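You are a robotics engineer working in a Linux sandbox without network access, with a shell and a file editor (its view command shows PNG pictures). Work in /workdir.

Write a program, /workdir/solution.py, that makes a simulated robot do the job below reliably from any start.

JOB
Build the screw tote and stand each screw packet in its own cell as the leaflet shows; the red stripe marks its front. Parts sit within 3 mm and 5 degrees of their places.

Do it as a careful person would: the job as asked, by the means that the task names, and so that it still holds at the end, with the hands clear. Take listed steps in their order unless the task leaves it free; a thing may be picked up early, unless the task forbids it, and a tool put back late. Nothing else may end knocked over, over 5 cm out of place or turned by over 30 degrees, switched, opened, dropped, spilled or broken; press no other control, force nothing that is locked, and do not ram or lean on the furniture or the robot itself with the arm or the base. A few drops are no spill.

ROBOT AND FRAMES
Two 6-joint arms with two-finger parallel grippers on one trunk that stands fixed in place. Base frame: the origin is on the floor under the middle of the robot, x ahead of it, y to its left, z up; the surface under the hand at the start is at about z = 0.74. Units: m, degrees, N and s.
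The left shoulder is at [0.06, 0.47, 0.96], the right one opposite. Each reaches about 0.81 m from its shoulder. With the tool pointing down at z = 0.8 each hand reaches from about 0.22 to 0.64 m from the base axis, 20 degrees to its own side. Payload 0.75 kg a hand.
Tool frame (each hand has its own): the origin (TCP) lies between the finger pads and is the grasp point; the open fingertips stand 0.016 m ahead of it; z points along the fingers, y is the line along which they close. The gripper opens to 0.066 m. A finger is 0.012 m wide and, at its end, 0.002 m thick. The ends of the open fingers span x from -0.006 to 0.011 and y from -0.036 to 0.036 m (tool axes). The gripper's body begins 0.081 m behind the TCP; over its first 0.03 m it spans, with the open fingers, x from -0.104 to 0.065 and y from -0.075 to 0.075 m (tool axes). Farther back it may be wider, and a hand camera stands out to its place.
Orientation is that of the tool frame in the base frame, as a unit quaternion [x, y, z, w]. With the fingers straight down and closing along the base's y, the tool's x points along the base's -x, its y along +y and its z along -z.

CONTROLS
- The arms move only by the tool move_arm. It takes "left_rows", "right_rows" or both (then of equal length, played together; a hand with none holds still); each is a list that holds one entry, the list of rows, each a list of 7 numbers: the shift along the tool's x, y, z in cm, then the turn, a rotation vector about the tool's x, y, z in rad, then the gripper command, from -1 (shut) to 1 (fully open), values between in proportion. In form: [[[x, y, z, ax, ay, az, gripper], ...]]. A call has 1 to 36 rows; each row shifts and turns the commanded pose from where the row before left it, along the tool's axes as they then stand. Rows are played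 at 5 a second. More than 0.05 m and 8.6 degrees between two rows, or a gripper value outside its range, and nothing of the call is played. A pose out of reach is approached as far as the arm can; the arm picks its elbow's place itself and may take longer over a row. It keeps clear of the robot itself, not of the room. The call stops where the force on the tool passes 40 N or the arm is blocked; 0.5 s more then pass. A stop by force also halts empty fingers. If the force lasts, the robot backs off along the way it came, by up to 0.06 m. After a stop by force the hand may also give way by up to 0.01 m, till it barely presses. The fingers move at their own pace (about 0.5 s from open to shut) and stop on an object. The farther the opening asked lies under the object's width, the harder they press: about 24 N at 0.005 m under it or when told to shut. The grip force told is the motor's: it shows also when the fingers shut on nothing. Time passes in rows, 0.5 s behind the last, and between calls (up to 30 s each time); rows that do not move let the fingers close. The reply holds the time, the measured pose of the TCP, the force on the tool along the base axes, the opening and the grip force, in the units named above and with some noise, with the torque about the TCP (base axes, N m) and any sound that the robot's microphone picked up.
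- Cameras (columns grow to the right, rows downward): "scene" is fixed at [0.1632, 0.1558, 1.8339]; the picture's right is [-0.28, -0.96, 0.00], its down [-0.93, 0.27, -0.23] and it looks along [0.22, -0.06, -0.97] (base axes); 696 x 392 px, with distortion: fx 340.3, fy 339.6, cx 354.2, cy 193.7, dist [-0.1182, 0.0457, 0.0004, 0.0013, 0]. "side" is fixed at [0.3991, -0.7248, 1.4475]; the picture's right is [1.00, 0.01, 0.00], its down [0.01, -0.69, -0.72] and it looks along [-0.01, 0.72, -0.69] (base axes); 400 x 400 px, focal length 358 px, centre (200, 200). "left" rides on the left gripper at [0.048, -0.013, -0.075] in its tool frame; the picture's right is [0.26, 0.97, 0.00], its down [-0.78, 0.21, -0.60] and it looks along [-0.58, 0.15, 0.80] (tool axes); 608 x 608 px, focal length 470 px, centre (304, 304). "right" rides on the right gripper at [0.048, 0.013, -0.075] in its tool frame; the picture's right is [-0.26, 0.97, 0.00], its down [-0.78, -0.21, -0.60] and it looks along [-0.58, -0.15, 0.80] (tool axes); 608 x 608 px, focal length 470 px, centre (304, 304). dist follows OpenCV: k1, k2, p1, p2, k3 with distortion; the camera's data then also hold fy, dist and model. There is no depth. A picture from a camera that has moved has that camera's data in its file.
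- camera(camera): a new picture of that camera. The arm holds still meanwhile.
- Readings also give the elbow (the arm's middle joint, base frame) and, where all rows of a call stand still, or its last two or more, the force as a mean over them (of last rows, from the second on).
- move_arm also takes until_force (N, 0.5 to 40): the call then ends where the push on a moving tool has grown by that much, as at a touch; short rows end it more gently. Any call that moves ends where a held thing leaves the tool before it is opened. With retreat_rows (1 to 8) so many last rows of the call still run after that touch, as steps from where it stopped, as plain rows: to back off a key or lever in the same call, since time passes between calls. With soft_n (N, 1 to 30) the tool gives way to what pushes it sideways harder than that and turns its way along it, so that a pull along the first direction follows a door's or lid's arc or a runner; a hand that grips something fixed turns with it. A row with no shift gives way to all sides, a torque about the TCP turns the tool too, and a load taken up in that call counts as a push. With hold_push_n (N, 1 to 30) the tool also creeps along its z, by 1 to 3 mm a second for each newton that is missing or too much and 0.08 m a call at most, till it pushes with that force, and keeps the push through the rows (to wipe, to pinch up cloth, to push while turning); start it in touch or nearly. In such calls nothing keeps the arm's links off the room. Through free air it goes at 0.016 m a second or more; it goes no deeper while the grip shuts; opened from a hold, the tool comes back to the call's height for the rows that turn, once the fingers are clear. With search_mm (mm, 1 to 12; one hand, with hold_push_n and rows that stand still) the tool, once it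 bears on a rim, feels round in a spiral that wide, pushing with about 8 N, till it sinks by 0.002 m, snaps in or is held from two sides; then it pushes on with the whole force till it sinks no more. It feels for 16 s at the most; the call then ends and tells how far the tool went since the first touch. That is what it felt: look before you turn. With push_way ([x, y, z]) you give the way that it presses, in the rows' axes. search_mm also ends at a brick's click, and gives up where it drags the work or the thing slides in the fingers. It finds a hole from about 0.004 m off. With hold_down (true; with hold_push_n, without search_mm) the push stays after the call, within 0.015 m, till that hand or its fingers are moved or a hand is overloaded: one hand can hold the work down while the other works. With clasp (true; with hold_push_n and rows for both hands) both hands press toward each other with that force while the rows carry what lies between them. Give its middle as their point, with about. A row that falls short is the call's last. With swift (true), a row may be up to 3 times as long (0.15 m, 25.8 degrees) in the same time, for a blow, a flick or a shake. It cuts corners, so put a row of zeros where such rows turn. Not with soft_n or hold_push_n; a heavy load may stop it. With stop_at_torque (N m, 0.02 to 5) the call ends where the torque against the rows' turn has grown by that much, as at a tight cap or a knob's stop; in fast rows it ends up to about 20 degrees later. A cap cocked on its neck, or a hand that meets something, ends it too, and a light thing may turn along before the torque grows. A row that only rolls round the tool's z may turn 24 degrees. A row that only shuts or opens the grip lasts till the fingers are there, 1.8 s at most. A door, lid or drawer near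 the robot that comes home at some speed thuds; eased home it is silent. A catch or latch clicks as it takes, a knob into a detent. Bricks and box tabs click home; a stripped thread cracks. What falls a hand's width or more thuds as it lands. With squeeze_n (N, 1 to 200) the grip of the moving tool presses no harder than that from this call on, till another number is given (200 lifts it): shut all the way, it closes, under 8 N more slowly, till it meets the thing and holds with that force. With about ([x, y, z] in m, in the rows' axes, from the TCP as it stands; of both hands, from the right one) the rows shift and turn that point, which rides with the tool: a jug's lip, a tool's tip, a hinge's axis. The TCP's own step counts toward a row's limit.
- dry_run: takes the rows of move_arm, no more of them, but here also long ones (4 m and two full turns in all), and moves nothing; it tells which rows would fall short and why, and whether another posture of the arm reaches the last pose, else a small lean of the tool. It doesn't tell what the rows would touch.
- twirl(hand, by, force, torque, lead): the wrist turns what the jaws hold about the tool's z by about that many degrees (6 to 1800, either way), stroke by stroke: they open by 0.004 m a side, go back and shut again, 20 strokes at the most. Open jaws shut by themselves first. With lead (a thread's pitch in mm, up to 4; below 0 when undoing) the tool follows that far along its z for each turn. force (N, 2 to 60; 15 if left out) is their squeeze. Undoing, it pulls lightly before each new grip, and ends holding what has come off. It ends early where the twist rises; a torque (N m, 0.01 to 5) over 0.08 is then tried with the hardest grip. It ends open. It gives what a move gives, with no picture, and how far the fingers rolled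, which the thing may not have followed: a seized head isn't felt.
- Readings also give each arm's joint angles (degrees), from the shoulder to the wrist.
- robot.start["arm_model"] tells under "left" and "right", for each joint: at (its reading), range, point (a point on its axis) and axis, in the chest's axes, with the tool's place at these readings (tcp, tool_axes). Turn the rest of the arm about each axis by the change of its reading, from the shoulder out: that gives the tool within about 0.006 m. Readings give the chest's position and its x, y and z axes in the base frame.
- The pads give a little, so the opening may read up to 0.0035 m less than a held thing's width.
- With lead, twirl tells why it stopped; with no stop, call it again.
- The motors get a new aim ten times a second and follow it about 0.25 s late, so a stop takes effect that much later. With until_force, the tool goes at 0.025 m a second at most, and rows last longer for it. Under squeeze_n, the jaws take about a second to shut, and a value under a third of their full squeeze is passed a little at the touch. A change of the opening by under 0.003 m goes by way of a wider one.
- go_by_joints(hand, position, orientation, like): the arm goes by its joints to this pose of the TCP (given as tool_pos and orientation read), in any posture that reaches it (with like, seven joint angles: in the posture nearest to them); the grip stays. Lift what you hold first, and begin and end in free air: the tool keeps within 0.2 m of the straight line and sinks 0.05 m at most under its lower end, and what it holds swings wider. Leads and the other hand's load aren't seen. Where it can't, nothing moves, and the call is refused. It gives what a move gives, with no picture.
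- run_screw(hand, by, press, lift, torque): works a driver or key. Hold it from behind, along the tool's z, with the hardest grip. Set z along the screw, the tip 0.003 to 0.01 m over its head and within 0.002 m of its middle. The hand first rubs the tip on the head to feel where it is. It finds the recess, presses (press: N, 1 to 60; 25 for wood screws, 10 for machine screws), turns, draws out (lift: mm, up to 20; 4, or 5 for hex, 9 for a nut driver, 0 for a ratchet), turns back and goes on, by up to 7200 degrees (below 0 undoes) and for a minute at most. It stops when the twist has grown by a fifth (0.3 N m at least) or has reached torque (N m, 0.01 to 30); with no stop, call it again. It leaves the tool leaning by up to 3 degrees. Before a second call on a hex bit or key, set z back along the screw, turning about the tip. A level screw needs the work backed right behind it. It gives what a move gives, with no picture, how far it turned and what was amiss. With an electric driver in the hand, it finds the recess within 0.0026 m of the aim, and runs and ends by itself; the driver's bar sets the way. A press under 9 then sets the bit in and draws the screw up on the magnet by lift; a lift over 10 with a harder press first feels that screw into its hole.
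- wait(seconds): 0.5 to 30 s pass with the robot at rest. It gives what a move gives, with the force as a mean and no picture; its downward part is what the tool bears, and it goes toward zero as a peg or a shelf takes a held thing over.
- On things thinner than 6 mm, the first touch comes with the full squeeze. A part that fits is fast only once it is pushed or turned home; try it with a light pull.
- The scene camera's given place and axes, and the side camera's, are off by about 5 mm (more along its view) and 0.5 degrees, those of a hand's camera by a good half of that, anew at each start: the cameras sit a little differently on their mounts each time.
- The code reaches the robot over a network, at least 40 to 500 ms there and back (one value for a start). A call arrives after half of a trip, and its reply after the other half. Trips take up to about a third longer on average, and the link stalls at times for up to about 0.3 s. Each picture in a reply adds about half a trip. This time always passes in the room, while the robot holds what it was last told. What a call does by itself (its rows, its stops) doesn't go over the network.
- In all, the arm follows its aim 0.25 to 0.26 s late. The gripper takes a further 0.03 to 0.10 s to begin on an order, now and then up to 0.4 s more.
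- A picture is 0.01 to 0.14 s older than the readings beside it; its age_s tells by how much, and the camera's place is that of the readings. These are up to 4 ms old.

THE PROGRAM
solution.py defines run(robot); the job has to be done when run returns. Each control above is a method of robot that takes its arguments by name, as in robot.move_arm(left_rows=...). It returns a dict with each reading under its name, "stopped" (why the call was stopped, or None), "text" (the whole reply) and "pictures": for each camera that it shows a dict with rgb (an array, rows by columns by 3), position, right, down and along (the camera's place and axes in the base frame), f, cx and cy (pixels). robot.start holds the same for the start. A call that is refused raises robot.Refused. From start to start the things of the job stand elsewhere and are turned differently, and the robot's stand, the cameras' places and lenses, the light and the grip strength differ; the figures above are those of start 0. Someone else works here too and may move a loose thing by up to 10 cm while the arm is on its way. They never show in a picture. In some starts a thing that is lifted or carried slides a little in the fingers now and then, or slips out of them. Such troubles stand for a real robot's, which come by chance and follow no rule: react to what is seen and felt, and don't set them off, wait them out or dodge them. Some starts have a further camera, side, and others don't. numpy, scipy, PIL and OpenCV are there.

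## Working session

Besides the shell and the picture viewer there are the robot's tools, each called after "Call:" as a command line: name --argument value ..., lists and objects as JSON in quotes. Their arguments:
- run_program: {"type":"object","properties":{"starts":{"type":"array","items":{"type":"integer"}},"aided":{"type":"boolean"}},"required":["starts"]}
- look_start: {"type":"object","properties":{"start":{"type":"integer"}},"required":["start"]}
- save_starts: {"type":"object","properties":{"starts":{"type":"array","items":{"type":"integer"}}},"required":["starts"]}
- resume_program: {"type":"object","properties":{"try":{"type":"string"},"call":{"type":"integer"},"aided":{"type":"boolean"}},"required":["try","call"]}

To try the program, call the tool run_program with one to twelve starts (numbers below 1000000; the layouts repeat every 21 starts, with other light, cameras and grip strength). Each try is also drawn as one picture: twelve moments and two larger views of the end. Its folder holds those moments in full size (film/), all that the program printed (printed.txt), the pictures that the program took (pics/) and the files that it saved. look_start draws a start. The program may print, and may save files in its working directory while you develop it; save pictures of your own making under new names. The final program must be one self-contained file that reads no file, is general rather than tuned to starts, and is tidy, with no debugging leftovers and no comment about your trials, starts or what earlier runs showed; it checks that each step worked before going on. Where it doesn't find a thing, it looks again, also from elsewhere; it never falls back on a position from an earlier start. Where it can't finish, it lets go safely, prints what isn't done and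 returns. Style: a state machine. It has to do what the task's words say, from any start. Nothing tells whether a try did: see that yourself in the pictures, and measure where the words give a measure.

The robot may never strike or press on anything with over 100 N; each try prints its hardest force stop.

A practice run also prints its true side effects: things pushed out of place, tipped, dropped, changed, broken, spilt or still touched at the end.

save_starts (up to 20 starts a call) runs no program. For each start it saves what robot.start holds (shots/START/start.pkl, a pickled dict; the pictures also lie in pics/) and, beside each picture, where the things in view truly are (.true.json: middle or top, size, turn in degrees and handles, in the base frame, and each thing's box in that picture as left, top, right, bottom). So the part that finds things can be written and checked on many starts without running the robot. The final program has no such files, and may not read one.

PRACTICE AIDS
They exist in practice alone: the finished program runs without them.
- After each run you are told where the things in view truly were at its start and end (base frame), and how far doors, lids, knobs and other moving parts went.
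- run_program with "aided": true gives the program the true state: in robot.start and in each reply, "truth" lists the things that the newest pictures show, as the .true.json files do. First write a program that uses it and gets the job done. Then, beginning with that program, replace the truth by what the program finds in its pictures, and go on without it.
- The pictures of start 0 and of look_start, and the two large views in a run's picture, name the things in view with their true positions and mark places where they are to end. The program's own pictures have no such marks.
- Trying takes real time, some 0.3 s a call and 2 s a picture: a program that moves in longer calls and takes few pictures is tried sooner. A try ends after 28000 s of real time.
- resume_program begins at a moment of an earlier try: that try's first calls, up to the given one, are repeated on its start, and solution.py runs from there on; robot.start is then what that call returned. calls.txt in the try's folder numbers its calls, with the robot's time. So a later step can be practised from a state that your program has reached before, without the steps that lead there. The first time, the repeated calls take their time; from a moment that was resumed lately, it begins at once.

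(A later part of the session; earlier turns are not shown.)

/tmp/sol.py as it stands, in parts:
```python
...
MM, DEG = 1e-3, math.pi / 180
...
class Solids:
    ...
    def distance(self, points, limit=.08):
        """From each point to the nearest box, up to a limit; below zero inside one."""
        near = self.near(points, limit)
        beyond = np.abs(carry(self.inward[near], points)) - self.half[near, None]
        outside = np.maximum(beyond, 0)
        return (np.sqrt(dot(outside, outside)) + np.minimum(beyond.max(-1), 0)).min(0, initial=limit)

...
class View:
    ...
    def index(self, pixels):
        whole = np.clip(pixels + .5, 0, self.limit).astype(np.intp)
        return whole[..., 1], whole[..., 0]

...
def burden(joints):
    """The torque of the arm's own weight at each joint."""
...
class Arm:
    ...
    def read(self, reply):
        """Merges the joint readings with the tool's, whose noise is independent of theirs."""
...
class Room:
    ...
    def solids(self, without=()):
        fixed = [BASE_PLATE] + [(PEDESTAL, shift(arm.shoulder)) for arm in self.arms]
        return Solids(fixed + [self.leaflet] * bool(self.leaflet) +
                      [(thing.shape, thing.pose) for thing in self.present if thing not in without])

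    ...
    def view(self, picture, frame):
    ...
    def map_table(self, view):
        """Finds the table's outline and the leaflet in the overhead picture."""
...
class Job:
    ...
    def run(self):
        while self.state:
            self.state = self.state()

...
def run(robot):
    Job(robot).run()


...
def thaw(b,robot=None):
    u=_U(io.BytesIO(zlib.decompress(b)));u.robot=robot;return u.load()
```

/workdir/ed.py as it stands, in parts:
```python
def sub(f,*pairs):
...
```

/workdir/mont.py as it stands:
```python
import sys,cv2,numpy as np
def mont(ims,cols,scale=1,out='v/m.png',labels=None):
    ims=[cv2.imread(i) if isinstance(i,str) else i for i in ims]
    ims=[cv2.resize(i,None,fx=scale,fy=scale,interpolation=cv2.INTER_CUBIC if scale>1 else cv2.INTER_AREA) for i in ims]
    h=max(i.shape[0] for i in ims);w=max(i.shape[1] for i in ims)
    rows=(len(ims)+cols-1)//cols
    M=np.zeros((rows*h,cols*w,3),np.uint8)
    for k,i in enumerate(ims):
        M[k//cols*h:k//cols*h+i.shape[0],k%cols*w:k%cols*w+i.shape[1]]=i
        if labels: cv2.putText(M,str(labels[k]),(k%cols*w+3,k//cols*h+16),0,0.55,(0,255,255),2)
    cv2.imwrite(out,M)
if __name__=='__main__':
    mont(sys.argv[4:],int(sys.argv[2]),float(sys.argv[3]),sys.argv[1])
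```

```bash
cd /workdir && cat src/g_plan.py src/h_skills.py
```

```text
# ---------------------------------------------------------------------------------------------
# Planning: grasps, places to set things down, paths and views
# ---------------------------------------------------------------------------------------------

PINCH = FINGERTIP - 3 * MM * Z
STAND_OFF = .05
DOWN = about(1, math.pi)
TOOL_ATTITUDES = np.array([about(2, way) @ about(1, -lean) @ about(2, roll - way) @ DOWN
                           for lean in np.arange(0, 76, 15) * DEG for roll in np.arange(0, 360, 22.5) * DEG
                           for way in np.arange(0, 360 if lean else 1, 30) * DEG])
Grasps = collections.namedtuple('Grasps', 'poses widths costs')
Carry = collections.namedtuple('Carry', 'arm grasp width target final')


@functools.cache
def grasps(shape):
    """All tool poses, in the shape's axes, that pinch it."""
    poses, widths, costs = [], [], []
    own = Solids([(shape, IDENTITY)])
    for (point, closing, width, cost), side in itertools.product(shape.pinches, (-1, 1)):
        square = shift(point)
        ahead = X if closing[2] else -Z
        square[:3, :3] = np.array([np.cross(side * closing, ahead), side * closing, ahead]).T
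        tools = square @ about(1, np.arange(0, 360, 15) * DEG) @ shift(-PINCH)
        balls = hand_balls(round(width + 2 * MM, 4))
        room = own.distance(carry(tools, balls[:, :3]).reshape(-1, 3)).reshape(len(tools), -1) - balls[:, 3]
        for tool in tools[(room.min(1) > 0) | (shape is FLOOR)]:
            poses.append(tool)
            widths.append(width)
            costs.append(cost)
    return Grasps(np.array(poses), np.array(widths), np.array(costs))


def opening(shape, width):
    """How wide the fingers come up to a thing."""
    return min(width + (4.5 if shape is FLOOR else 11) * MM, OPEN)


def release(shape, width):
    """How wide the fingers leave a thing that sits in the tote."""
    return width + (2 if shape.kind == 'packet' else 7) * MM


class Planner:
    def __init__(self, room):
        self.room = room

    @staticmethod
    def gap(arm, joints, width, solids):
        """How near the arm comes to the solids or the table, for each set of joint angles."""
        middles, radii = arm.balls(joints, width)
        distance = solids.distance(middles.reshape(-1, 3)).reshape(middles.shape[:-1])
        return (np.minimum(distance, middles[..., 2] - TABLE_Z) - radii).min(-1)

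    @staticmethod
    def apart(arm, joints, other_joints=None):
        """How near the arm comes to the other one."""
        other = arm.other
        mine, my_radii = arm.balls(joints, arm.grip)
        theirs, their_radii = other.balls(other.joints if other_joints is None else other_joints, other.width)
        squares = dot(mine, mine)[..., None] + dot(theirs, theirs) - 2 * mine @ theirs.T
        return (np.sqrt(np.abs(squares)) - my_radii[:, None] - their_radii).min((-1, -2))

    def clearance(self, arm, path, solids):
        gaps = np.minimum(self.gap(arm, path, max(arm.grip, arm.width), solids), self.apart(arm, path) - .025)
        if arm.held:
            shape = arm.held.shape
            points = carry(arm.tool_at(path) @ arm.held.local, np.vstack([shape.corners, shape.edges[::3, 0]]))
            distance = solids.distance(points.reshape(-1, 3)).reshape(points.shape[:-1])
            gaps = np.minimum(gaps, np.minimum(distance, points[..., 2] - TABLE_Z).min(-1))
        return gaps

    @staticmethod
    def paced(arm, corners):
        """Joint angles, one set a row, that lead through the corners and ease in and out."""
        fine = np.concatenate([np.linspace(a, b, 12) for a, b in itertools.pairwise(corners)])
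        poses = arm.tool_at(fine)
        steps = offset(poses[:-1], poses[1:])
        rows = np.r_[0, np.cumsum(np.maximum(norm(steps[:, :3], axis=1) / .04, norm(steps[:, 3:], axis=1) / .13) + 1e-9)]
        count = int(rows[-1]) + 3
        pace = np.minimum(np.minimum(np.arange(count), np.arange(count)[::-1]) + 1, 3)
        return np.array([np.interp(np.cumsum(pace) / pace.sum() * rows[-1], rows, column) for column in fine.T]).T

    def route(self, arm, goal):
        """A free path to these joint angles, or None."""
        solids = self.room.solids([arm.held])
        ends = np.array([arm.joints, goal])
        tools, end_gaps = arm.tool_at(ends), self.clearance(arm, ends, solids)
        margin = .018 + min(2 * arm.tool.doubt()[:3].max(), .02)

        def via(pose):
            return np.clip(arm.solve(pose), LOWEST, HIGHEST)

        def detours():
            for a, b in sorted(itertools.product((0, .03, .06, .1, .15, .2), repeat=2), key=sum):
                yield [via(raised(tool, lift)) for tool, lift in zip(tools, (a, b)) if lift]
            for _ in range(80):
                first, last = (via(shift(RANDOM.uniform((-.07, -.07, .02), (.05, .07, .2))) @ tool) for tool in tools)
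                yield [first, np.clip((first + last) / 2 + RANDOM.normal(0, .3, 6), LOWEST, HIGHEST), last]

        for detour in detours():
            path = self.paced(arm, [ends[0], *detour, goal])
            dense = np.concatenate([path, (path[1:] + path[:-1]) / 2])
            away = norm(arm.tool_at(dense)[:, None, :3, 3] - tools[:, :3, 3], axis=2)
            if (self.clearance(arm, dense, solids) > np.minimum((end_gaps + .15 * away).min(1) - 3 * MM, margin)).all():
                return path
        return None

    def viewpoint(self, arm, points, distance, dislike=None, solids=None):
        """Joint angles from which the arm's camera sees the points; dislike rates the direction of sight."""
        target = points.mean(0)
        ray = unit(rotate(arm.camera.local, np.array([0, -.2, 1])))
        poses, costs = [], []
        for stretch in (1, 1.2, 1.45, 1.8, 2.3):
            pose = shift(target) @ TOOL_ATTITUDES @ shift(-arm.camera.local[:3, 3] - ray * distance * stretch)
            poses.append(pose)
            costs.append(2 * (stretch - 1) + .5 * (1 + pose[:, 2, 2]) + (dislike(rotate(pose, ray), pose) if dislike else 0))
        poses, costs = np.concatenate(poses), np.concatenate(costs)
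        joints = arm.solve(poses)
        costs = np.where(arm.leeway(joints) > 2 * DEG, costs + .15 * np.abs(joints - arm.joints).max(1), np.inf)
        obstacles, margin = self.room.solids(), .02 + min(3 * arm.tool.doubt()[:3].max(), .04)
        middles, radii = arm.other.balls(arm.other.joints, arm.other.width)
        best, least = None, np.inf
        for i in np.argsort(costs)[:400]:
            if costs[i] >= least:
                break
            if self.apart(arm, joints[i]) > .05 and self.gap(arm, joints[i], OPEN, obstacles) > margin:
                eye = (poses[i] @ arm.camera.local)[:3, 3]
                rays = points - eye
                nearest = eye + np.clip((middles - eye) @ rays.T / dot(rays, rays), 0, 1)[..., None] * rays
                hidden = (norm(nearest - middles[:, None], axis=2) < radii[:, None]).any(0)
                cost = costs[i] + 4 * np.mean(hidden | (solids or obstacles).hide(eye, points))
                if cost < least:
                    best, least = joints[i], cost
        if best is None:
            raise Trouble(f'the {arm.side} hand finds no place to look from')
        return best, least

    def ease(self, shape, poses):
        """For each pose, the cost of each arm's grasps as far as the joints go: [pose, arm and grasp]."""
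        hold = grasps(shape)
        lean = np.arccos(np.clip(-poses[:, 2, :3] @ hold.poses[:, :3, 2].T, -1, 1))
        out = np.full((len(poses), 2, len(hold.poses)), np.inf)
        for side, arm in enumerate(self.room.arms):
            wrists = carry(poses, hold.poses[:, :3, 3] - HAND * hold.poses[:, :3, 2])
            which = np.nonzero((lean < 77 * DEG) & (norm(wrists - arm.shoulder, axis=2) < .615))
            joints = arm.solve(poses[which[0]] @ hold.poses[which[1]])
            leeway = arm.leeway(joints)
            cost = hold.costs[which[1]] + (lean[which] / (38 * DEG)) ** 2 + np.maximum(1 - leeway / (12 * DEG), 0) ** 2
            out[which[0], side, which[1]] = np.where(leeway > DEG, cost, np.inf)
        return out.reshape(len(poses), -1)

    def crowding(self, shape, pose, costs, solids, spread_to, rise=.025):
        """Adds to one pose's grasp costs what stands in the hand's way."""
        hold, costs = grasps(shape), costs.reshape(2, -1).copy()
        for (side, arm), width in itertools.product(enumerate(self.room.arms), np.unique(hold.widths)):
            for step, lift, fingers, least in ((0, 0, spread_to(shape, width), .001), (0, rise, width, .001),
                                               (.02, 0, spread_to(shape, width), .001), (STAND_OFF, 0, width + .015, .004)):
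                which = np.flatnonzero(np.isfinite(costs[side]) & (hold.widths == width))
                if len(which):
                    joints = arm.solve(raised(pose, lift) @ hold.poses[which] @ shift(-step * Z))
                    gap = np.where(arm.leeway(joints) > -DEG, self.gap(arm, joints, fingers, solids), -1)
                    costs[side, which] += np.where(gap > least, np.maximum(1 - gap / .008, 0) ** 2, np.inf)
        return costs.ravel()

    def places(self, thing, attitudes, reserved, prefer, count):
        """Free poses on the table, on so many spots, and what speaks against each."""
        cell, shape = .01, thing.shape
        xs, ys = (np.arange(*span, cell) for span in WORK_AREA.T)
        cells = grid(xs, ys, [TABLE_Z + .015])
        free = np.minimum(self.room.solids([thing]).distance(cells), self.room.inside_table(cells) + .01)
        free = np.minimum(free, Solids(reserved).distance(cells) - .02).reshape(len(xs), len(ys)).astype(np.float32)
        spots = cells[free.ravel() > .035][::3]
        if not len(spots):
            raise Trouble('there is no free spot on the table')
        turns = (about(2, np.arange(0, 360, 30) * DEG)[:, None] @ np.array(attitudes)).reshape(-1, 4, 4)
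        outline = rotate(turns, shape.edges[some(len(shape.edges), 40), 0] - shape.middle)
        outline = np.concatenate([outline, rotate(turns, shape.corners - shape.middle)], 1)
        gaps = sample(free, (((spots[:, None, None] + outline)[..., :2] - WORK_AREA[0]) / cell)[..., ::-1]).min(2)
        costs = np.where(gaps > .025, prefer(spots)[:, None] + 2 * np.maximum(1 - gaps / .055, 0), np.inf)
        chosen = []
        for i in np.argsort(costs.min(1)):
            if len(chosen) < count and norm(spots[chosen] - spots[i], axis=1).min(initial=1) > .055:
                chosen.append(i)
        spot, way = np.nonzero(np.isfinite(costs[chosen]))
        return shape.resting(turns[way], spots[chosen][spot]), costs[chosen][spot, way]

    def carry(self, thing, goals, goal_costs=0, rise=None, reserved=()):
        """The first move of the cheapest way to bring a thing to one of the goals, which are seats
        in the tote if they are entered from a rise. It may lead to a place for a new grasp."""
        shape, solids = thing.shape, self.room.solids([thing])
        poses = np.concatenate([[thing.pose], goals])
        costs, tolls = self.ease(shape, poses), np.r_[np.inf, np.broadcast_to(goal_costs, len(goals))]
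        checked, staged = set(), False
        while True:
            ends = slice(1, 1 + len(goals))
            steps = (1 if rise is None else 1.5) * costs[ends] + tolls[ends, None]
            layers = [(steps.min(0), steps.argmin(0) + 1, None)]
            for _ in range(2 * staged):
                onward = costs + layers[-1][0]
                steps = costs + (tolls + onward.min(1))[:, None]
                steps[:ends.stop] = np.inf
                layers.append((steps.min(0), steps.argmin(0), onward.argmin(1)))
            totals = np.array([costs[0] + layer[0] for layer in layers])
            depth, first = np.unravel_index(totals.argmin(), totals.shape)
            if totals.min() > 5 and not staged:
                attitudes = [level(goals[0]), level(thing.pose)]
                attitudes = attitudes[:1 + (attitudes[0][2, :3] @ attitudes[1][2, :3] < .9)]
                middle = (thing.middle + 2 * goals[:, :3, 3].mean(0)) / 3
                more, toll = self.places(thing, attitudes, reserved, lambda spots: 2 * norm(spots - middle, axis=1), 30)
                poses, tolls, staged = np.concatenate([poses, more]), np.r_[tolls, toll + 3.5], True
                costs = np.concatenate([costs, self.ease(shape, more)])
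                continue
            if not np.isfinite(totals.min()):
                raise Trouble(f'no way is found to move the {thing.name}')
            stops, grasp = [0], first
            for _, where, next_grasp in layers[depth::-1]:
                stops.append(where[grasp])
                grasp = None if next_grasp is None else next_grasp[stops[-1]]
            if checked.issuperset(stops):
                hold = grasps(shape)
                side, index = divmod(first, len(hold.poses))
                self.note = (round(totals.min(), 1), depth)
                return Carry(self.room.arms[side], hold.poses[index], hold.widths[index], poses[stops[1]], depth == 0)
            for i in set(stops) - checked:
                seat = rise is not None and ends.start <= i < ends.stop
                costs[i] = self.crowding(shape, poses[i], costs[i], solids, *((release, rise) if seat else (opening,)))
                checked.add(i)


def level(pose):
    """The turn that keeps the same face of a thing up, laid square to the room."""
    up = np.round(pose[2, :3] / np.abs(pose[2, :3]).max() * .5001)
    out = IDENTITY.copy()
    out[:3, :3] = [np.roll(up, 1), np.cross(up, np.roll(up, 1)), up]
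    return out
# ---------------------------------------------------------------------------------------------
# Skills
# ---------------------------------------------------------------------------------------------

NUDGED = [(spread((2, 2, .1), (.1, .1, 1)),), (spread((10, 10, .1), (.1, .1, 6)),)]


class Hands:
    def __init__(self, room):
        self.room, self.planner = room, Planner(room)

    def travel(self, arm, joints):
        path = self.planner.route(arm, joints) if self.planner.apart(arm, joints) > .045 else None
        if path is None and not arm.other.held and self.park(arm.other):
            path = self.planner.route(arm, joints)
        if path is None:
            raise Trouble(f'the {arm.side} arm finds no free path')
        arm.follow(path, free=False)

    def park(self, arm, wide=False):
        """Takes the arm out of the way; says whether it had to move."""
        place, way = ([.2, .67, 1.05], 55) if wide else ([.27, .55, 1.0], 0)
        joints = arm.solve(shift(np.multiply(place, [1, arm.outward, 1])) @ about(2, way * DEG * arm.outward) @ DOWN)
        if arm.joints[0] * arm.outward > joints[0] * arm.outward - 3 * DEG and arm.tool.pose[2, 3] > .98:
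            return False
        path = self.planner.route(arm, joints)
        if path is not None:
            arm.follow(path, free=False)
        return path is not None

    def look_at(self, arms, points, distance, dislike=None, solids=None):
        """Takes a picture of the points with the better placed of the arms."""
        options = []
        for arm in arms:
            with contextlib.suppress(Trouble):
                options.append((*self.planner.viewpoint(arm, points, distance, dislike, solids), arm))
        if not options:
            raise Trouble('no hand finds a place to look from')
        joints, _, arm = min(options, key=lambda option: option[1])
        self.travel(arm, joints)
        arm.set_grip(OPEN)
        view, = self.room.look(arm)
        return view

    def calibrate(self, arm):
        """Looks at the tote's floor in differing postures, which shows the arm's errors."""
        floor, seen, good = self.room.floor, [], 0

        def dislike(sight, poses):
            return sum(2.5 * np.exp(2 * (sight @ old_sight - 1)) + 2.5 * np.exp(poses[:, :3, 0] @ old_x - 1)
                       for old_sight, old_x in seen) + 4 * np.maximum(sight[:, 2] + (.6 if seen else .9), 0)

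        for _ in range(7):
            view = self.look_at([arm], carry(floor.pose, FLOOR.edges[::8, 0]), .27, dislike)
            seen.append((unit(floor.middle - view.frame.pose[:3, 3]), arm.tool.pose[:3, 0]))
            if self.room.follow(view, [floor]).quality > GOOD_FIT:
                self.room.track(view, [floor])
                good += 1
            if good == 4:
                return
        raise Trouble(f'the {arm.side} camera does not find the floor of the tote')

    def inspect(self, thing):
        """Looks at a thing from close by until it is known how it stands."""
        room, seen = self.room, []

        def dislike(sight, _):
            return sum(2 * np.exp(3 * (sight @ old - 1)) for old in seen) + 12 * (sight[:, 2] + .75) ** 2

        for _ in range(4):
            if thing.checked and thing.facing_known:
                return
            view = self.look_at(room.arms, carry(thing.pose, thing.shape.paint), .13 + thing.shape.size, dislike,
                                room.solids([thing]))
            seen.append(unit(thing.middle - view.frame.pose[:3, 3]))
            room.track(view, [thing])
            room.confirm(view, thing)
        if not thing.checked:
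            thing.found = False
            raise Trouble(f'the {thing.name} is not where it was seen')

    def pick(self, thing, move):
        room, arm = self.room, move.arm
        planned = thing.pose
        ready = planned @ move.grasp @ shift(-STAND_OFF * Z)
        self.travel(arm, arm.solve(ready))
        arm.set_grip(next((width for width in (OPEN, .05, .035) if width > move.width and
                           self.planner.gap(arm, arm.joints, width, room.solids()) > .004), opening(thing.shape, move.width)))
        view, = room.look(arm)
        room.track(view, [thing])
        if not room.confirm(view, thing) or np.any(np.abs(offset(planned, thing.pose)) > spread(6, 8)):
            raise Trouble(f'the {thing.name} has moved')
        goal = thing.pose @ move.grasp
        arm.set_grip(opening(thing.shape, move.width))
        arm.glide(goal @ shift(-.025 * Z))
        arm.glide(goal, .007)
        arm.settle(goal)
        if norm(offset(arm.tool.pose, goal)[:3]) > 4 * MM:
            raise Trouble(f'the fingers do not get around the {thing.name}')
        arm.set_grip(0)
        if not -4 * MM < arm.width - move.width < 2 * MM:
            raise Trouble(f'the fingers have not got the {thing.name}')
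        arm.held, pinch = thing, arm.tool.pose @ shift(PINCH)
        thing.attach(arm.tool)
        thing.loosen(spread((.4, 1.5, .4), (2, .7, 2)), pinch)
        thing.pin(arm.tool, arm.tool.pose @ inverse(move.grasp), spread((50, .4, 50), (1.2, 50, 1)), pinch)

    def watch_load(self, arm, view):
        """Finds how the held thing lies in the fingers, where it may have slid."""
        pinch = arm.tool.pose @ shift(PINCH)
        slacks = [(spread((2, .2, 2), (1, 4, .5)), pinch), (spread((5, .4, 5), (3, 12, 2)), pinch)]
        return self.room.follow(view, [arm.held], slacks)

    def let_go(self, arm, width, parent=None):
        thing, arm.held = arm.held, None
        thing.attach(parent)
        arm.set_grip(width)
        self.back_off(arm)

    @staticmethod
    def back_off(arm):
        start = arm.tool.pose
        near = start @ shift(-.015 * Z)
        arm.follow([*arm.line(near, .005), *arm.line(start @ shift(-STAND_OFF * Z), .015, near)])

    def put(self, move):
        """Sets the held thing down on the table."""
        arm, thing = move.arm, move.arm.held
        self.travel(arm, arm.solve(raised(move.target, .025) @ inverse(thing.local)))
        view, = self.room.look(arm)
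        self.room.track(view)
        self.watch_load(arm, view)
        goal = move.target @ inverse(thing.local)
        arm.glide(raised(goal, .005), .007)
        arm.glide(raised(goal, -.001), .002, free=False)
        self.let_go(arm, opening(thing.shape, move.width))
        self.room.rest(thing)

    def drag_floor(self, stops):
        """Slides the floor along the table, with a fingertip in each of its slots."""
        floor, planner = self.room.floor, self.planner
        poses, solids = np.array([floor.pose, *stops]), self.room.solids([floor])
        costs = sum(planner.crowding(FLOOR, pose, cost, solids, opening, 0)
                    for pose, cost in zip(poses, planner.ease(FLOOR, poses)))
        if not np.isfinite(costs.min()):
            raise Trouble('no hand can draw the floor of the tote near')
        hold = grasps(FLOOR)
        side, index = divmod(costs.argmin(), len(hold.poses))
        arm = self.room.arms[side]
        self.pick(floor, Carry(arm, hold.poses[index], hold.widths[index], stops[-1], True))
        for stop in stops:
            arm.glide(stop @ inverse(floor.local), .008, free=False)
        self.let_go(arm, opening(FLOOR, hold.widths[index]))
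        self.room.rest(floor)

    def insert(self, move, seat):
        raise NotImplementedError
```

```bash
cd /workdir && cat src/i_job.py src/x_draw.py src/y_log.py build.py ed.py dev.py t1.py
```

```text
# ---------------------------------------------------------------------------------------------
# The job
# ---------------------------------------------------------------------------------------------

class Seat:
    """A place on the tote's floor, the step that fills it and the height from which it guides its part."""

    def __init__(self, step, shape, place, degrees, entry):
        self.step, self.shape, self.entry = step, shape, entry * MM
        self.local = shift(np.array(place) * MM) @ about(2, degrees * DEG)
        self.thing = None


def frame_seats():
    seats = [Seat(2, POST, (x * POST_X, y * POST_Y, 0), 90 * i, TENON)
             for i, (x, y) in enumerate(((-1, -1), (1, -1), (1, 1), (-1, 1)))]
    for side in (-1, 1):
        seats += [Seat(3, DIVIDER, (side * SLOT_X, 0, -SLOT_DEPTH), 90, SLOT_DEPTH),
                  Seat(4, SHORT_WALL, (side * POST_X, 0, 0), 90, POST_TOP),
                  Seat(4, LONG_WALL, (0, side * POST_Y, 0), 0, POST_TOP),
                  Seat(6, RAIL, (side * POST_X, 0, POST_TOP), 90, PEG_TOP - POST_TOP)]
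    return seats + [Seat(5, HANDLE, (0, 0, 0), 0, 44)]


def read_plan(view):
    """The cell (column, row) of each colour in the leaflet's view from above, or None.
    Row -1 is next to the red stripe."""
    def patches(colour):
        mask = cv2.morphologyEx(view.tint(colour).astype(np.uint8), cv2.MORPH_OPEN, np.ones((4, 4), np.uint8))
        _, _, stats, middles = cv2.connectedComponentsWithStats(mask)
        return sorted((p for p in zip(stats[1:, 4], middles[1:]) if 60 < p[0] < 6000), key=lambda p: -p[0])[:6]

    cells, known, options = grid((-1, 0, 1), (-1, 1), [1]), ('red', 'green', 'blue', 'purple'), []
    for four in itertools.product(*map(patches, known)):
        areas, middles = np.array([p[0] for p in four]), np.array([p[1] for p in four])
        if areas.max() > 2 * areas.min() or np.ptp(middles, axis=0).max() > 5 * math.sqrt(areas.mean()):
            continue
        for order in map(list, itertools.permutations(range(6), 4)):
            lattice = np.linalg.lstsq(cells[order], middles, None)[0]
            error = np.abs(cells[order] @ lattice - middles).max() / math.sqrt(areas.mean())
            stripe = view.tint('red')[view.index(grid((-.5, 0, .5), np.linspace(-3, -2.3, 8), [1]) @ lattice)]
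            if error < .12 and .6 < -np.linalg.det(lattice[:2]) / areas.mean() < 1.5 and stripe.reshape(3, 8).any(1).all():
                rest = sorted(set(range(6)) - set(order), key=lambda i: view.hue[view.index(cells[i] @ lattice)])
                orange, yellow = (view.hue[view.index(cells[i] @ lattice)] for i in rest)
                if view.shows(cells @ lattice).all() and 10 < orange < 35 < yellow < 70:
                    options.append((error, dict(zip(known + ('orange', 'yellow'), cells[order + rest, :2].tolist()))))
    return min(options, key=lambda option: option[0])[1] if options else None


class Job:
    """The state machine. Each state is a method that returns the next one."""

    def __init__(self, robot):
        self.room = Room(robot)
        self.hands = Hands(self.room)
        self.planner = self.hands.planner
        self.seats = frame_seats()
        self.holder_home = self.site = None
        self.thing = self.move = self.goals = None
        self.state = self.survey

    def run(self):
        while self.state:
            self.state = self.state()

    def survey(self):
        room = self.room
        for arm in room.arms:
            self.hands.park(arm, wide=True)
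        view = room.overview()
        room.map_table(view)
        for thing in (room.floor, room.rack, room.holder, *room.small):
            if room.discover(view, thing) and thing in (room.floor, room.rack):
                room.follow(view, room.family(thing))
        return self.calibrate

    def calibrate(self):
        for arm in self.room.arms:
            self.hands.park(arm.other)
            self.hands.calibrate(arm)
        return self.read_leaflet

    def read_leaflet(self):
        shape, pose = self.room.leaflet
        points = carry(pose, grid(shape.boxes[0, 1, 0] * np.array([.25, .45, .65]), [-.004], (.04, .08)))
        seen = []

        def dislike(sight, _):
            return 4 * (1 - sight @ rotate(pose, unit(Y - .6 * Z))) + sum(2 * np.exp(8 * (sight @ old - 1)) for old in seen)

        for _ in range(5):
            view = self.hands.look_at(self.room.arms, points, .27, dislike)
            seen.append(unit(points.mean(0) - view.frame.pose[:3, 3]))
            self.room.track(view)
            plan = read_plan(view)
            if plan:
                self.seats += [Seat(7, PACKETS[colour], (column * CELL_X, row * CELL_Y, 0), 0, 66)
                               for colour, (column, row) in plan.items()]
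                return self.make_room
        raise Trouble('the plan on the leaflet cannot be read')

    def floor_way(self):
        """The stops on the floor's way to a site between the arms, and the poses that it sweeps."""
        room, start = self.room, self.room.floor.pose
        rack = Solids.of(room.family(room.rack))
        square = about(2, math.copysign(math.pi / 2, heading(start)))
        for y in np.arange(.01, -.15, -.01):
            sites = shift(grid(np.arange(.32, .5, .005), [y], [start[2, 3]])) @ square
            site = sites[np.argmax(room.inside_table(carry(sites, FLOOR.corners)).min(1) > 0)]
            for stops in ([site], [shift((start - site)[0, 3] * .8 * X) @ site, site]):
                swept = np.concatenate([a @ motion(np.linspace(0, 1, 9)[1:, None] * offset(a, b))
                                        for a, b in itertools.pairwise([start, *stops])])
                gaps = [rack.distance(carry(pose, FLOOR.edges[:, 0])).min() for pose in (start, *swept)]
                if gaps[-1] > .03 and min(gaps) > min(gaps[0] - .003, .02):
                    return stops, swept
        raise Trouble('there is no site for the tote between the arms')

    def make_room(self):
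        """Sets aside what stands between the floor and the site, where both hands reach every seat."""
        room = self.room
        if self.holder_home is None:
            self.holder_home = room.holder.pose
        stops, swept = self.floor_way()
        reserved = [(FLOOR, pose) for pose in swept]
        way, site = Solids(reserved[2:]), Solids(reserved[-1:])
        for thing in room.small[::-1] + [room.holder]:
            points = carry(thing.pose, thing.shape.edges[:, 0]) * [1, 1, 0] + TABLE_Z * Z
            in_holder = thing.shape is POST and Solids.of([room.holder]).distance(points).min() <= 0
            if thing.found and (in_holder or way.distance(points).min() < .015 or site.distance(points).min() < .03):
                self.hands.inspect(thing)
                goals, costs = self.planner.places(thing, [level(thing.pose)], reserved, lambda spots: (
                    norm(spots - thing.middle, axis=1) + 10 * (.12 - site.distance(spots, .12)) +
                    10 * np.maximum(np.min([norm(spots - arm.shoulder, axis=1) for arm in room.arms], 0) - .58, 0)), 30)
                self.thing, self.move, self.goals = thing, self.planner.carry(thing, goals, costs, reserved=reserved), None
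                return self.pick
        self.hands.drag_floor(stops)
        self.site = stops[-1]
        return self.choose

    def choose(self):
        """Picks the next part in the leaflet's order and plans its move."""
        room = self.room
        open_seats = [seat for seat in self.seats if not seat.thing]
        if not open_seats:
            return None
        due = [seat for seat in open_seats if seat.step == min(seat.step for seat in open_seats)]
        loose = [thing for thing in room.present if not thing.seat and any(seat.shape is thing.shape for seat in due)]
        thing = self.thing if self.thing in loose else min(loose, key=lambda t: norm(t.middle - room.floor.middle))
        self.hands.inspect(room.floor)
        self.hands.inspect(thing)
        self.goals = [seat for seat in due if seat.shape is thing.shape]
        goals = np.concatenate([room.floor.pose @ seat.local @ thing.shape.symmetries for seat in self.goals])
        self.thing, self.move = thing, self.planner.carry(thing, goals, rise=self.goals[0].entry + .015)
        return self.pick

    def pick(self):
        arm = self.move.arm
        self.hands.pick(self.thing, self.move)
        arm.glide(raised(arm.tool.pose, .025), .006)
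        return self.insert if self.goals and self.move.final else self.set_down

    def set_down(self):
        self.hands.put(self.move)
        return self.make_room if self.site is None else self.choose

    def insert(self):
        target = carry(inverse(self.room.floor.pose) @ self.move.target, self.thing.shape.middle)
        seat = min(self.goals, key=lambda seat: norm(seat.local[:2, 3] - target[:2]))
        self.hands.insert(self.move, seat)
        seat.thing, self.thing.seat = self.thing, seat
        return self.choose


def run(robot):
    Job(robot).run()
import pickle,io,zlib
def draw(view,things,scale=1,focus=None):
    im=np.clip(view.image[...,::-1].clip(0)**.8*255,0,255).astype(np.uint8)
    im=cv2.resize(im,None,fx=scale,fy=scale,interpolation=cv2.INTER_CUBIC)
    cs,_=cv2.findContours(cv2.resize(view.covered,None,fx=scale,fy=scale,interpolation=0),cv2.RETR_LIST,cv2.CHAIN_APPROX_SIMPLE);cv2.drawContours(im,cs,-1,(255,128,0),1)
    so=Solids.of(things)
    for t in (focus or things):
        ch=view.visible(t.shape,t.pose,so)
        if not len(ch): continue
        p,n,_,_=view.outline(t.shape,t.pose,ch);u=view.project(p);d,f=view.trace(u,n,2)[:2]
        for a,b,c in zip(u,d,f): cv2.circle(im,tuple((((a+.5)*scale-.5)*16).astype(int)),14,(0,255,0) if c and abs(b)<.9 else (255,0,255),-1,cv2.LINE_AA,4)
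    return im
class _P(pickle.Pickler):
    def persistent_id(s,o):
        if isinstance(o,(Shape,type)):
            for k,v in globals().items():
                if v is o and k!='Rotation': return k
            for k,v in PACKETS.items():
                if v is o: return 'P'+':'+k
        if o is s.robot: return 'robot'
class _U(pickle.Unpickler):
    def persistent_load(s,k): return s.robot if k=='robot' else PACKETS[k[2:]] if k[:2]=='P:' else globals()[k]
def freeze(o,robot):
    f=io.BytesIO();p=_P(f);p.robot=robot;p.dump(o);return zlib.compress(f.getvalue(),1)
def thaw(b,robot=None):
    u=_U(io.BytesIO(zlib.decompress(b)));u.robot=robot;return u.load()
import time as _t,traceback as _tb,os as _os
np.set_printoptions(linewidth=200,suppress=True,precision=2)
class DEV: n=1;t=0;job=None;f=None;pic=0;moves=[];stop=None;truth=None;robot=None;views=[];t0=_t.time();resume=None;exp=None
def log(*a):
    if DEV.f is None: DEV.f=open('log.txt','w')
    print(f'[{DEV.n} {DEV.t:.0f}]',*a,file=DEV.f,flush=True)
def six(v): return np.r_[v[:3]/MM,v[3:]/DEG].round(2)
def flush():
    for name,v,room,pic in DEV.views:
        cv2.imwrite(f'o{name}.jpg',draw(v,room.present),[1,88])
    DEV.views.clear()
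class Proxy:
    def __init__(s,r): s.r=r;s.start=r.start;s.Refused=r.Refused
    def __getattr__(s,k):
        def f(**kw):
            if k!='camera': flush()
            r=getattr(s.r,k)(**kw);DEV.n+=1;DEV.t=r.get('time_s',DEV.t)
            if k=='camera': DEV.truth=r.get('truth');r['pictures'][kw['camera']]['n']=DEV.n
            else:
                DEV.last=r;odd={a:b for a,b in r.items() if not a.startswith(('left_','right_','chest','text','time_s','pictures','truth')) and b and 'joints allow' not in a}
                if odd: log('REPLY',odd)
            return r
        return f
def wrap(cls,name):
    def deco(fn):
        old=getattr(cls,name);new=lambda s,*a,**k:fn(old,s,*a,**k);new.__name__=name;setattr(cls,name,new)
    return deco
@wrap(Room,'view')
def _(old,s,pic,frame):
    v=old(s,pic,frame);v.n=pic.get('n',0);DEV.views.append((f'{v.n:04d}',v,s,pic))
    s2=s.belief.cov;s.belief.cov=s2.astype(np.float32) if 0 else s2
    open(f'v{v.n:04d}.snap','wb').write(freeze((s,frame,{k:x for k,x in pic.items() if k!='rgb'}),DEV.robot));return v
@wrap(Room,'follow')
def _(old,s,v,th,*a):
    b=inverse(v.frame.pose)@th[0].pose;f=old(s,v,th,*a)
    log(f'    fit@{v.n} {th[0].name} n{f.count} q{f.quality:.2f} z{f.state@f.state:.0f}',six(offset(b,inverse(v.frame.pose)@th[0].pose)).round(1));return f
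@wrap(Room,'sight')
def _(old,s,v,th,*a):
    r=old(s,v,th,*a);log(f'    sight@{v.n} {th.name} {r[1]:.2f}',r[0][:3,3]/MM);return r
@wrap(Arm,'follow')
def _(old,s,path,*a,**k):
    q=s.joints;c,way=s.commands(path);r=old(s,path,*a,**k);DEV.moves.append((s.side,DEV.n,q,path[-1],c[-1],way,s.joints,s.held and s.held.name,len(path),path[-1]-(path[-2] if len(path)>1 else q)))
    log(f'      move {s.side} rows{len(path)} to',(s.tool.pose[:3,3]/MM).round(1),'err',((s.tool.pose-s.tool_at(path[-1]))[:3,3]/MM).round(1),'dq',(s.joints-path[-1])/DEG,'w',s.width);return r
@wrap(Planner,'carry')
def _(old,s,th,*a,**k):
    t=_t.process_time();m=old(s,th,*a,**k);ln=lambda p:round(math.degrees(math.acos(np.clip(-(p@m.grasp)[2,2],-1,1))))
    log(f'  PLAN {th.name} {m.arm.side} from',(th.middle/MM).round(),'to',(m.target[:3,3]/MM).round(),'lean',ln(th.pose),ln(m.target),'at',(carry(m.grasp,PINCH)/MM).round(),'w',m.width,'final',m.final,s.note,f'{_t.process_time()-t:.1f}s');return m
def _state(name):
    @wrap(Job,name)
    def _(old,s):
        log('STATE',name,s.thing and s.thing.name,f'real {_t.time()-DEV.t0:.0f} cpu {_t.process_time():.0f}');open(f's{DEV.n:04d}_{name}.snap','wb').write(freeze(s,DEV.robot))
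        if DEV.stop and DEV.stop(s,name): raise KeyboardInterrupt
        try: return old(s)
        except Trouble as e: log('TROUBLE',e);raise
for _n in [k for k,v in vars(Job).items() if callable(v) and v.__code__.co_argcount==1 and k not in('run','floor_way') and k[0]!='_']: _state(_n)
def run(robot):
    DEV.robot=robot=Proxy(robot)
    try:
        if DEV.resume:
            import base64;job=thaw(base64.b64decode(DEV.resume),robot)
        else: job=Job(robot)
        DEV.job=job
        DEV.exp(job) if DEV.exp else job.run()
    except KeyboardInterrupt: pass
    except Exception: log(_tb.format_exc());print(_tb.format_exc()[-600:])
    flush();pickle.dump(DEV.moves,open('moves.pkl','wb'));log('END',f'real {_t.time()-DEV.t0:.0f}')
"""build.py final | build.py [-r snapfile] [-x extra.py] [-s 'stop expr of (j,n)']"""
import sys,glob,base64
a=sys.argv[1:];s='\n\n'.join(open(f).read() for f in sorted(glob.glob('src/[a-w]_*.py')))
if a!=['final']:
    s+='\n\n'+open('src/x_draw.py').read()+open('src/y_log.py').read();o=dict(zip(a[::2],a[1::2]))
    if '-x' in o: s+=open(o['-x']).read()
    if '-s' in o: s+=f"DEV.stop=lambda j,n:{o['-s']}\n"
    if '-r' in o: s+=f"DEV.resume={base64.b64encode(open(o['-r'],'rb').read())!r}\n"
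compile(s,'solution.py','exec');open('solution.py','w').write(s)
def sub(f,*pairs):
    p=[g for g in __import__('glob').glob(f'/workdir/src/{f}_*.py')][0];s=open(p).read()
    for a,b in zip(pairs[::2],pairs[1::2]):
        if isinstance(a,tuple):
            assert s.count(a[0])==1,(s.count(a[0]),a[0]);i=s.index(a[0]);j=s.index(a[1],i+1) if a[1] else len(s);s=s[:i]+b+s[j:]
        else:
            assert s.count(a)==1,(s.count(a),a);s=s.replace(a,b)
    open(p,'w').write(s)
"""offline helpers: from dev import *"""
import glob,pickle,json,sys,time,types
import numpy as np,cv2
from mont import mont
def source(dev=False): return '\n\n'.join(open(f).read() for f in sorted(glob.glob('/workdir/src/[a-w]_*.py')))
S=types.ModuleType('sol');sys.modules['sol']=S
open('/tmp/sol.py','w').write(source()+'\n\n'+open('/workdir/src/x_draw.py').read());exec(compile(open('/tmp/sol.py').read(),'/tmp/sol.py','exec'),S.__dict__)
globals().update({k:v for k,v in S.__dict__.items() if not k.startswith('__')})
np.set_printoptions(linewidth=200,suppress=True,precision=2)
class Fake:
    class Refused(Exception): pass
    def __init__(s,start): s.start=start
from dev import *
for s in range(20):
    st=pickle.load(open(f'shots/{s}/start.pkl','rb'));j=Job(Fake(st));o=[]
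    for a in j.room.arms:
        def fo(path,free=True,a=a): a.note(path[-1],spread(.1,.1));o.append(len(path))
        a.follow=fo;ap=j.planner.apart(a,a.joints);t=time.time();o+=[j.hands.park(a,True),round(float(ap),3),round(time.time()-t,2)]
    print(s,o)
a=j.room.arms[0];print(a.solve(shift([.2,.67,1.05])@about(2,55*DEG)@DOWN)/DEG)
```

```bash
cd /workdir && python3 - <<'E'
from ed import sub
sub('g',"distance = solids.distance(middles.reshape(-1, 3)).reshape(middles.shape[:-1])","distance = solids.distance(middles.reshape(-1, 3), .11).reshape(middles.shape[:-1])")
E
python3 t1.py; python3 - <<'E'
from dev import *
for q2 in (0,30,45):
    j=np.array([0,q2,90-q2*.5,0,90,0])*DEG
    print(q2,burden(j))
E
```

```text
0 [20, True, 0.024, 0.01, 20, True, 0.46, 0.01]
1 [19, True, 0.176, 0.01, 16, True, 0.608, 0.01]
2 [21, True, 0.192, 0.01, 15, True, 0.685, 0.01]
3 [16, True, 0.223, 0.01, 20, True, 0.504, 0.01]
4 [19, True, 0.168, 0.01, 17, True, 0.604, 0.01]
5 [20, True, 0.179, 0.01, 16, True, 0.612, 0.01]
6 [21, True, 0.202, 0.01, 14, True, 0.683, 0.01]
7 [22, True, 0.209, 0.01, 14, True, 0.681, 0.01]
8 [20, True, 0.167, 0.01, 16, True, 0.609, 0.01]
9 [20, True, 0.182, 0.01, 17, True, 0.634, 0.01]
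10 [16, True, 0.203, 0.01, 20, True, 0.506, 0.01]
11 [15, True, 0.166, 0.0, 22, True, 0.475, 0.01]
12 [22, True, 0.236, 0.01, 14, True, 0.713, 0.01]
13 [22, True, 0.219, 0.01, 15, True, 0.699, 0.01]
14 [23, True, 0.181, 0.01, 15, True, 0.694, 0.01]
15 [19, True, 0.181, 0.01, 17, True, 0.599, 0.01]
16 [18, True, 0.166, 0.01, 19, True, 0.575, 0.01]
17 [21, True, 0.142, 0.01, 16, True, 0.606, 0.0]
18 [14, True, 0.232, 0.0, 21, True, 0.494, 0.01]
19 [19, True, 0.161, 0.01, 17, True, 0.6, 0.01]
[ 55.01 -21.71 113.82  -0.    87.89   0.01]
0 [0.   4.51 3.52 0.   0.14 0.  ]
30 [ 0.    7.07  3.23  0.   -0.04  0.  ]
45 [ 0.    7.92  2.99  0.   -0.14  0.  ]
```

View /workdir/start0/pics/000_scene.png

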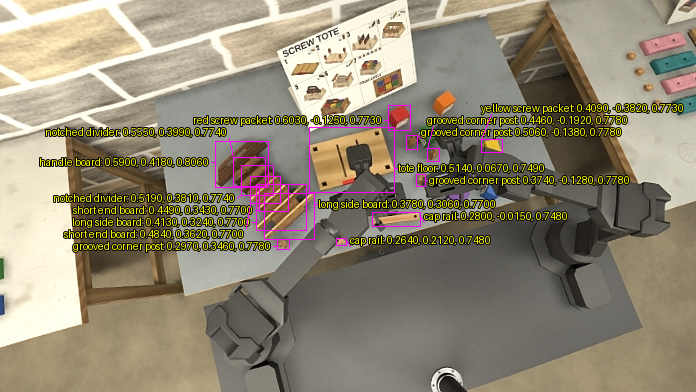

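```bash
cd /workdir && python3 - <<'E'
from ed import sub
sub('e',"-1.0 + .25 * load","-.1 + .235 * load",".3 + .09 * load",".42 + .118 * load")
E
python3 build.py -s "n=='choose'"
```

```text
(no output)
```

Call:
run_program --starts '[0]' --aided true

```text
start 0: the program ran to its end; ended at 13 s after 5 calls; force stops 0; side effects: none; picture: runs/010_start0/film.png
truly, at the start (base frame, m): tote floor middle [0.514, 0.067, 0.749], turned -91.0 degrees; grooved corner post middle [0.297, 0.346, 0.778], turned -127.0 degrees; grooved corner post middle [0.374, -0.128, 0.778], turned -45.0 degrees; grooved corner post middle [0.506, -0.138, 0.778], turned -160.0 degrees; grooved corner post middle [0.446, -0.192, 0.778], turned -165.0 degrees; long side board middle [0.378, 0.306, 0.77], turned -62.0 degrees; short end board middle [0.449, 0.343, 0.77], turned -62.0 degrees; notched divider middle [0.519, 0.381, 0.774], turned -62.0 degrees; cap rail middle [0.264, 0.212, 0.748], turned -92.0 degrees; long side board middle [0.413, 0.324, 0.77], turned -62.0 degrees; short end board middle [0.484, 0.362, 0.77], turned -62.0 degrees; notched divider middle [0.555, 0.399, 0.774], turned -62.0 degrees; cap rail middle [0.28, -0.015, 0.748], turned -99.0 degrees; handle board middle [0.59, 0.418, 0.806], turned -62.0 degrees; red screw packet middle [0.603, -0.125, 0.773], turned -74.0 degrees; yellow screw packet middle [0.409, -0.382, 0.773], turned 177.0 degrees
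truly, at the end (base frame, m): tote floor middle [0.514, 0.067, 0.749], turned -91.0 degrees; grooved corner post middle [0.297, 0.346, 0.778], turned -127.0 degrees; grooved corner post middle [0.374, -0.128, 0.778], turned -45.0 degrees; grooved corner post middle [0.506, -0.138, 0.778], turned -160.0 degrees; grooved corner post middle [0.446, -0.192, 0.778], turned -165.0 degrees; long side board middle [0.378, 0.306, 0.77], turned -62.0 degrees; short end board middle [0.449, 0.343, 0.77], turned -62.0 degrees; notched divider middle [0.519, 0.381, 0.774], turned -62.0 degrees; cap rail middle [0.264, 0.212, 0.748], turned -92.0 degrees; long side board middle [0.413, 0.324, 0.77], turned -62.0 degrees; short end board middle [0.484, 0.362, 0.77], turned -62.0 degrees; notched divider middle [0.555, 0.399, 0.774], turned -62.0 degrees; cap rail middle [0.28, -0.015, 0.748], turned -99.0 degrees; handle board middle [0.59, 0.418, 0.806], turned -62.0 degrees; red screw packet middle [0.603, -0.125, 0.773], turned -74.0 degrees; yellow screw packet middle [0.409, -0.382, 0.773], turned 177.0 degrees
);new.__name__=name;setattr(cls,name,new)
                                              ~~^^^^^^^^^^^^^^
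  File "solution.py", line 1922, in _
    try: return old(s)
                ~~~^^^
  File "solution.py", line 1737, in survey
    room.map_table(view)
    ~~~~~~~~~~~~~~^^^^^^
  File "solution.py", line 1120, in map_table
    paper = patch((warm > -.02) & (warm < .22) & (light > .62), central & (self.inside_table(points) > .03))
  File "solution.py", line 1113, in patch
    raise Trouble('the table or the leaflet is not in view')
<run_path>.Trouble: the table or the leaflet is not in view
```

```bash
cd /workdir && ls runs/010_start0 runs/010_start0/pics; cat runs/010_start0/log.txt | head -20; cat runs/010_start0/calls.txt | cut -c1-300
```

```text
runs/010_start0:
calls.txt
film
film.png
log.txt
moves.pkl
o0006.jpg
pics
printed.txt
s0001_survey.snap
solution.py
v0006.snap

runs/010_start0/pics:
000_left.json
000_left.png
000_right.json
000_right.png
000_scene.json
000_scene.png
000_side.json
000_side.png
007_scene.json
007_scene.png
[1 0] STATE survey None real 0 cpu 0
[3 6]       move left rows20 to [ 199.9  671.1 1048. ] err [-0.1  1.1 -2. ] dq [-0.08  0.35  0.09  0.31 -0.2  -0.01] w 0.0659
[5 13]       move right rows20 to [ 200.7 -670.2 1048.7] err [ 0.7 -0.2 -1.3] dq [ 0.    0.16  0.11  0.11 -0.2  -0.07] w 0.0659
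[6 13] TROUBLE the table or the leaflet is not in view
[6 13] Traceback (most recent call last):
  File "solution.py", line 1932, in run
    DEV.exp(job) if DEV.exp else job.run()
                                 ~~~~~~~^^
  File "solution.py", line 1730, in run
    self.state = self.state()
                 ~~~~~~~~~~^^
  File "solution.py", line 1895, in <lambda>
    old=getattr(cls,name);new=lambda s,*a,**k:fn(old,s,*a,**k);new.__name__=name;setattr(cls,name,new)
                                              ~~^^^^^^^^^^^^^^
  File "solution.py", line 1922, in _
    try: return old(s)
                ~~~^^^
  File "solution.py", line 1737, in survey
    room.map_table(view)
    ~~~~~~~~~~~~~~^^^^^^
1 1.0 s go_by_joints
2 6.2 s move_arm
3 7.4 s go_by_joints
4 12.6 s move_arm
5 13.0 s camera
```

View /workdir/runs/010_start0/o0006.jpg

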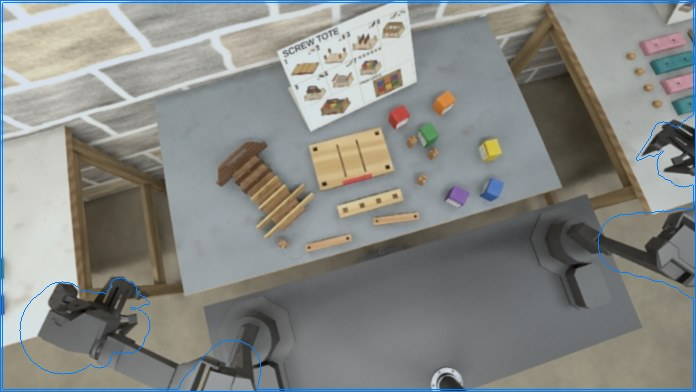

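```bash
cd /workdir && cat t_scene.py; cat >> dev.py <<'E'
import os
def picfile(run,n):
    """the picture taken by log call n"""
    calls=[l.split() for l in open(f'{run}/calls.txt')];k=sum(c[3]=='camera' for c in calls[:n-1+FIRST(run)])-sum(c[3]=='camera' for c in calls[:FIRST(run)])
    fs=sorted((f for f in glob.glob(f'{run}/pics/*.png') if not os.path.basename(f).startswith('000')),key=lambda f:int(os.path.basename(f).split('_')[0]))
    return fs[k-1]
def FIRST(run): return 0
def snap(run,n):
    if not run.startswith('runs'): run=glob.glob(f'/workdir/runs/{run}*')[0]
    room,frame,pic=thaw(open(f'{run}/v{n:04d}.snap','rb').read())
    vs=sorted(glob.glob(f'{run}/v*.snap'));k=vs.index(f'{run}/v{n:04d}.snap')
    fs=sorted((f for f in glob.glob(f'{run}/pics/*.png')),key=lambda f:int(os.path.basename(f).split('_')[0]))
    pic['rgb']=cv2.imread(fs[k-len(vs)])[...,::-1].copy();return room,room.view(pic,frame)
E
python3 - <<'E'
from dev import *
room,v=snap('010_start0',6)
for p in [(330,70),(300,60),(390,30),(320,120),(355,100),(410,80),(250,130),(450,60),(500,150),(200,260)]:
    c=v.image[p[1],p[0]];print(p,c,c.mean(),(c[0]-c[2])/c.mean())
try: room.map_table(v)
except Trouble: pass
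print(room.table)
E
```

```text
from dev import *
ims=[]
def cases():
    for r in sorted(glob.glob('runs/00[89]_*/log.pkl')+glob.glob('runs/010_*/log.pkl')):
        rd,c=pickle.load(open(r,'rb'));rd=dict(rd,pictures=c['pictures']);yield r[5:16],rd,c.get('truth')
    for s in (5,9):
        L=pickle.load(open(f'runs/003_start{s}/log.pkl','rb'))
        for l in L:
            if l[0]=='go': rd=l[3]
            elif l[1]=='scene': yield str(s),dict(rd,pictures=l[3]['pictures']),l[3].get('truth');break
for name,st,tr in cases():
    if sys.argv[1:] and not any(name.endswith(a) for a in sys.argv[1:]): continue
    t=time.time();room=Room(Fake(st));v=room.view(st['pictures']['scene'],room.overhead);room.map_table(v);out=''
    for th in [room.floor,room.rack,room.holder]+room.small:
        room.discover(v,th);e=min(norm(np.array(x['centre'])-th.middle) for x in tr)*1000;out+=f' {th.name[:3]} {th.score:.2f}'+(f'/{e:.0f}' if th.name[:3] in('flo','red','yel','rai','pos') else '')
    print(name,f'{time.time()-t:.1f}s',out)
    im=draw(v,room.present,2);cv2.polylines(im,[(v.pixels(np.c_[room.table,[.74]*4])*2).astype(np.int32)],True,(0,255,255))
    sh,p=room.leaflet
    for b in carry(p,sh.corners).reshape(-1,8,3): cv2.polylines(im,[(v.pixels(b[[0,4]])*2).astype(np.int32)],True,(0,0,255))
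    c=(v.pixels(np.array([.52,.05,.74]))*2).astype(int);ims.append(im[max(0,c[1]-300):c[1]+300,max(0,c[0]-450):c[0]+450])
mont(ims[:4],2,.9)
(330, 70) [0.8  0.84 0.83] 0.8267703 -0.0362414
(300, 60) [0.81 0.85 0.86] 0.8414266 -0.05560008
(390, 30) [0.45 0.38 0.27] 0.36650515 0.5013183
(320, 120) [0.81 0.85 0.85] 0.8369782 -0.05126909
(355, 100) [0.81 0.85 0.85] 0.8382843 -0.044901915
(410, 80) [0.81 0.83 0.82] 0.81685084 -0.013371755
(250, 130) [0.49 0.53 0.55] 0.5246849 -0.10067244
(450, 60) [0.44 0.48 0.49] 0.47008935 -0.09382055
(500, 150) [0.71 0.67 0.34] 0.5733868 0.64340127
(200, 260) [0.53 0.56 0.58] 0.55526215 -0.08907621
[[ 0.24  0.7 ]
 [ 0.24 -0.63]
 [ 0.98 -0.63]
 [ 0.98  0.7 ]]
```

Call:
save_starts --starts '[105,106,107,108,109,110,111,112,113,114,115,116,117,118,119,120,121,122,123,124]'

```text
shots/105: start.pkl, pics/000_scene.true.json, pics/000_right.true.json, pics/000_left.true.json, pics/000_side.true.json
shots/106: start.pkl, pics/000_scene.true.json, pics/000_right.true.json, pics/000_left.true.json, pics/000_side.true.json
shots/107: start.pkl, pics/000_scene.true.json, pics/000_right.true.json, pics/000_left.true.json, pics/000_side.true.json
shots/108: start.pkl, pics/000_scene.true.json, pics/000_right.true.json, pics/000_left.true.json, pics/000_side.true.json
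shots/109: start.pkl, pics/000_scene.true.json, pics/000_right.true.json, pics/000_left.true.json, pics/000_side.true.json
shots/110: start.pkl, pics/000_scene.true.json, pics/000_right.true.json, pics/000_left.true.json, pics/000_side.true.json
shots/111: start.pkl, pics/000_scene.true.json, pics/000_right.true.json, pics/000_left.true.json, pics/000_side.true.json
shots/112: start.pkl, pics/000_scene.true.json, pics/000_right.true.json, pics/000_left.true.json, pics/000_side.true.json
shots/113: start.pkl, pics/000_scene.true.json, pics/000_right.true.json, pics/000_left.true.json, pics/000_side.true.json
shots/114: start.pkl, pics/000_scene.true.json, pics/000_right.true.json, pics/000_left.true.json, pics/000_side.true.json
shots/115: start.pkl, pics/000_scene.true.json, pics/000_right.true.json, pics/000_left.true.json, pics/000_side.true.json
shots/116: start.pkl, pics/000_scene.true.json, pics/000_right.true.json, pics/000_left.true.json, pics/000_side.true.json
shots/117: start.pkl, pics/000_scene.true.json, pics/000_right.true.json, pics/000_left.true.json, pics/000_side.true.json
shots/118: start.pkl, pics/000_scene.true.json, pics/000_right.true.json, pics/000_left.true.json, pics/000_side.true.json
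shots/119: start.pkl, pics/000_scene.true.json, pics/000_right.true.json, pics/000_left.true.json, pics/000_side.true.json
shots/120: start.pkl, pics/000_scene.true.json, pics/000_right.true.json, pics/000_left.true.json, pics/000_side.true.json
shots/121: start.pkl, pics/000_scene.true.json, pics/000_right.true.json, pics/000_left.true.json, pics/000_side.true.json
shots/122: start.pkl, pics/000_scene.true.json, pics/000_right.true.json, pics/000_left.true.json, pics/000_side.true.json
shots/123: start.pkl, pics/000_scene.true.json, pics/000_right.true.json, pics/000_left.true.json, pics/000_side.true.json
shots/124: start.pkl, pics/000_scene.true.json, pics/000_right.true.json, pics/000_left.true.json, pics/000_side.true.json
```

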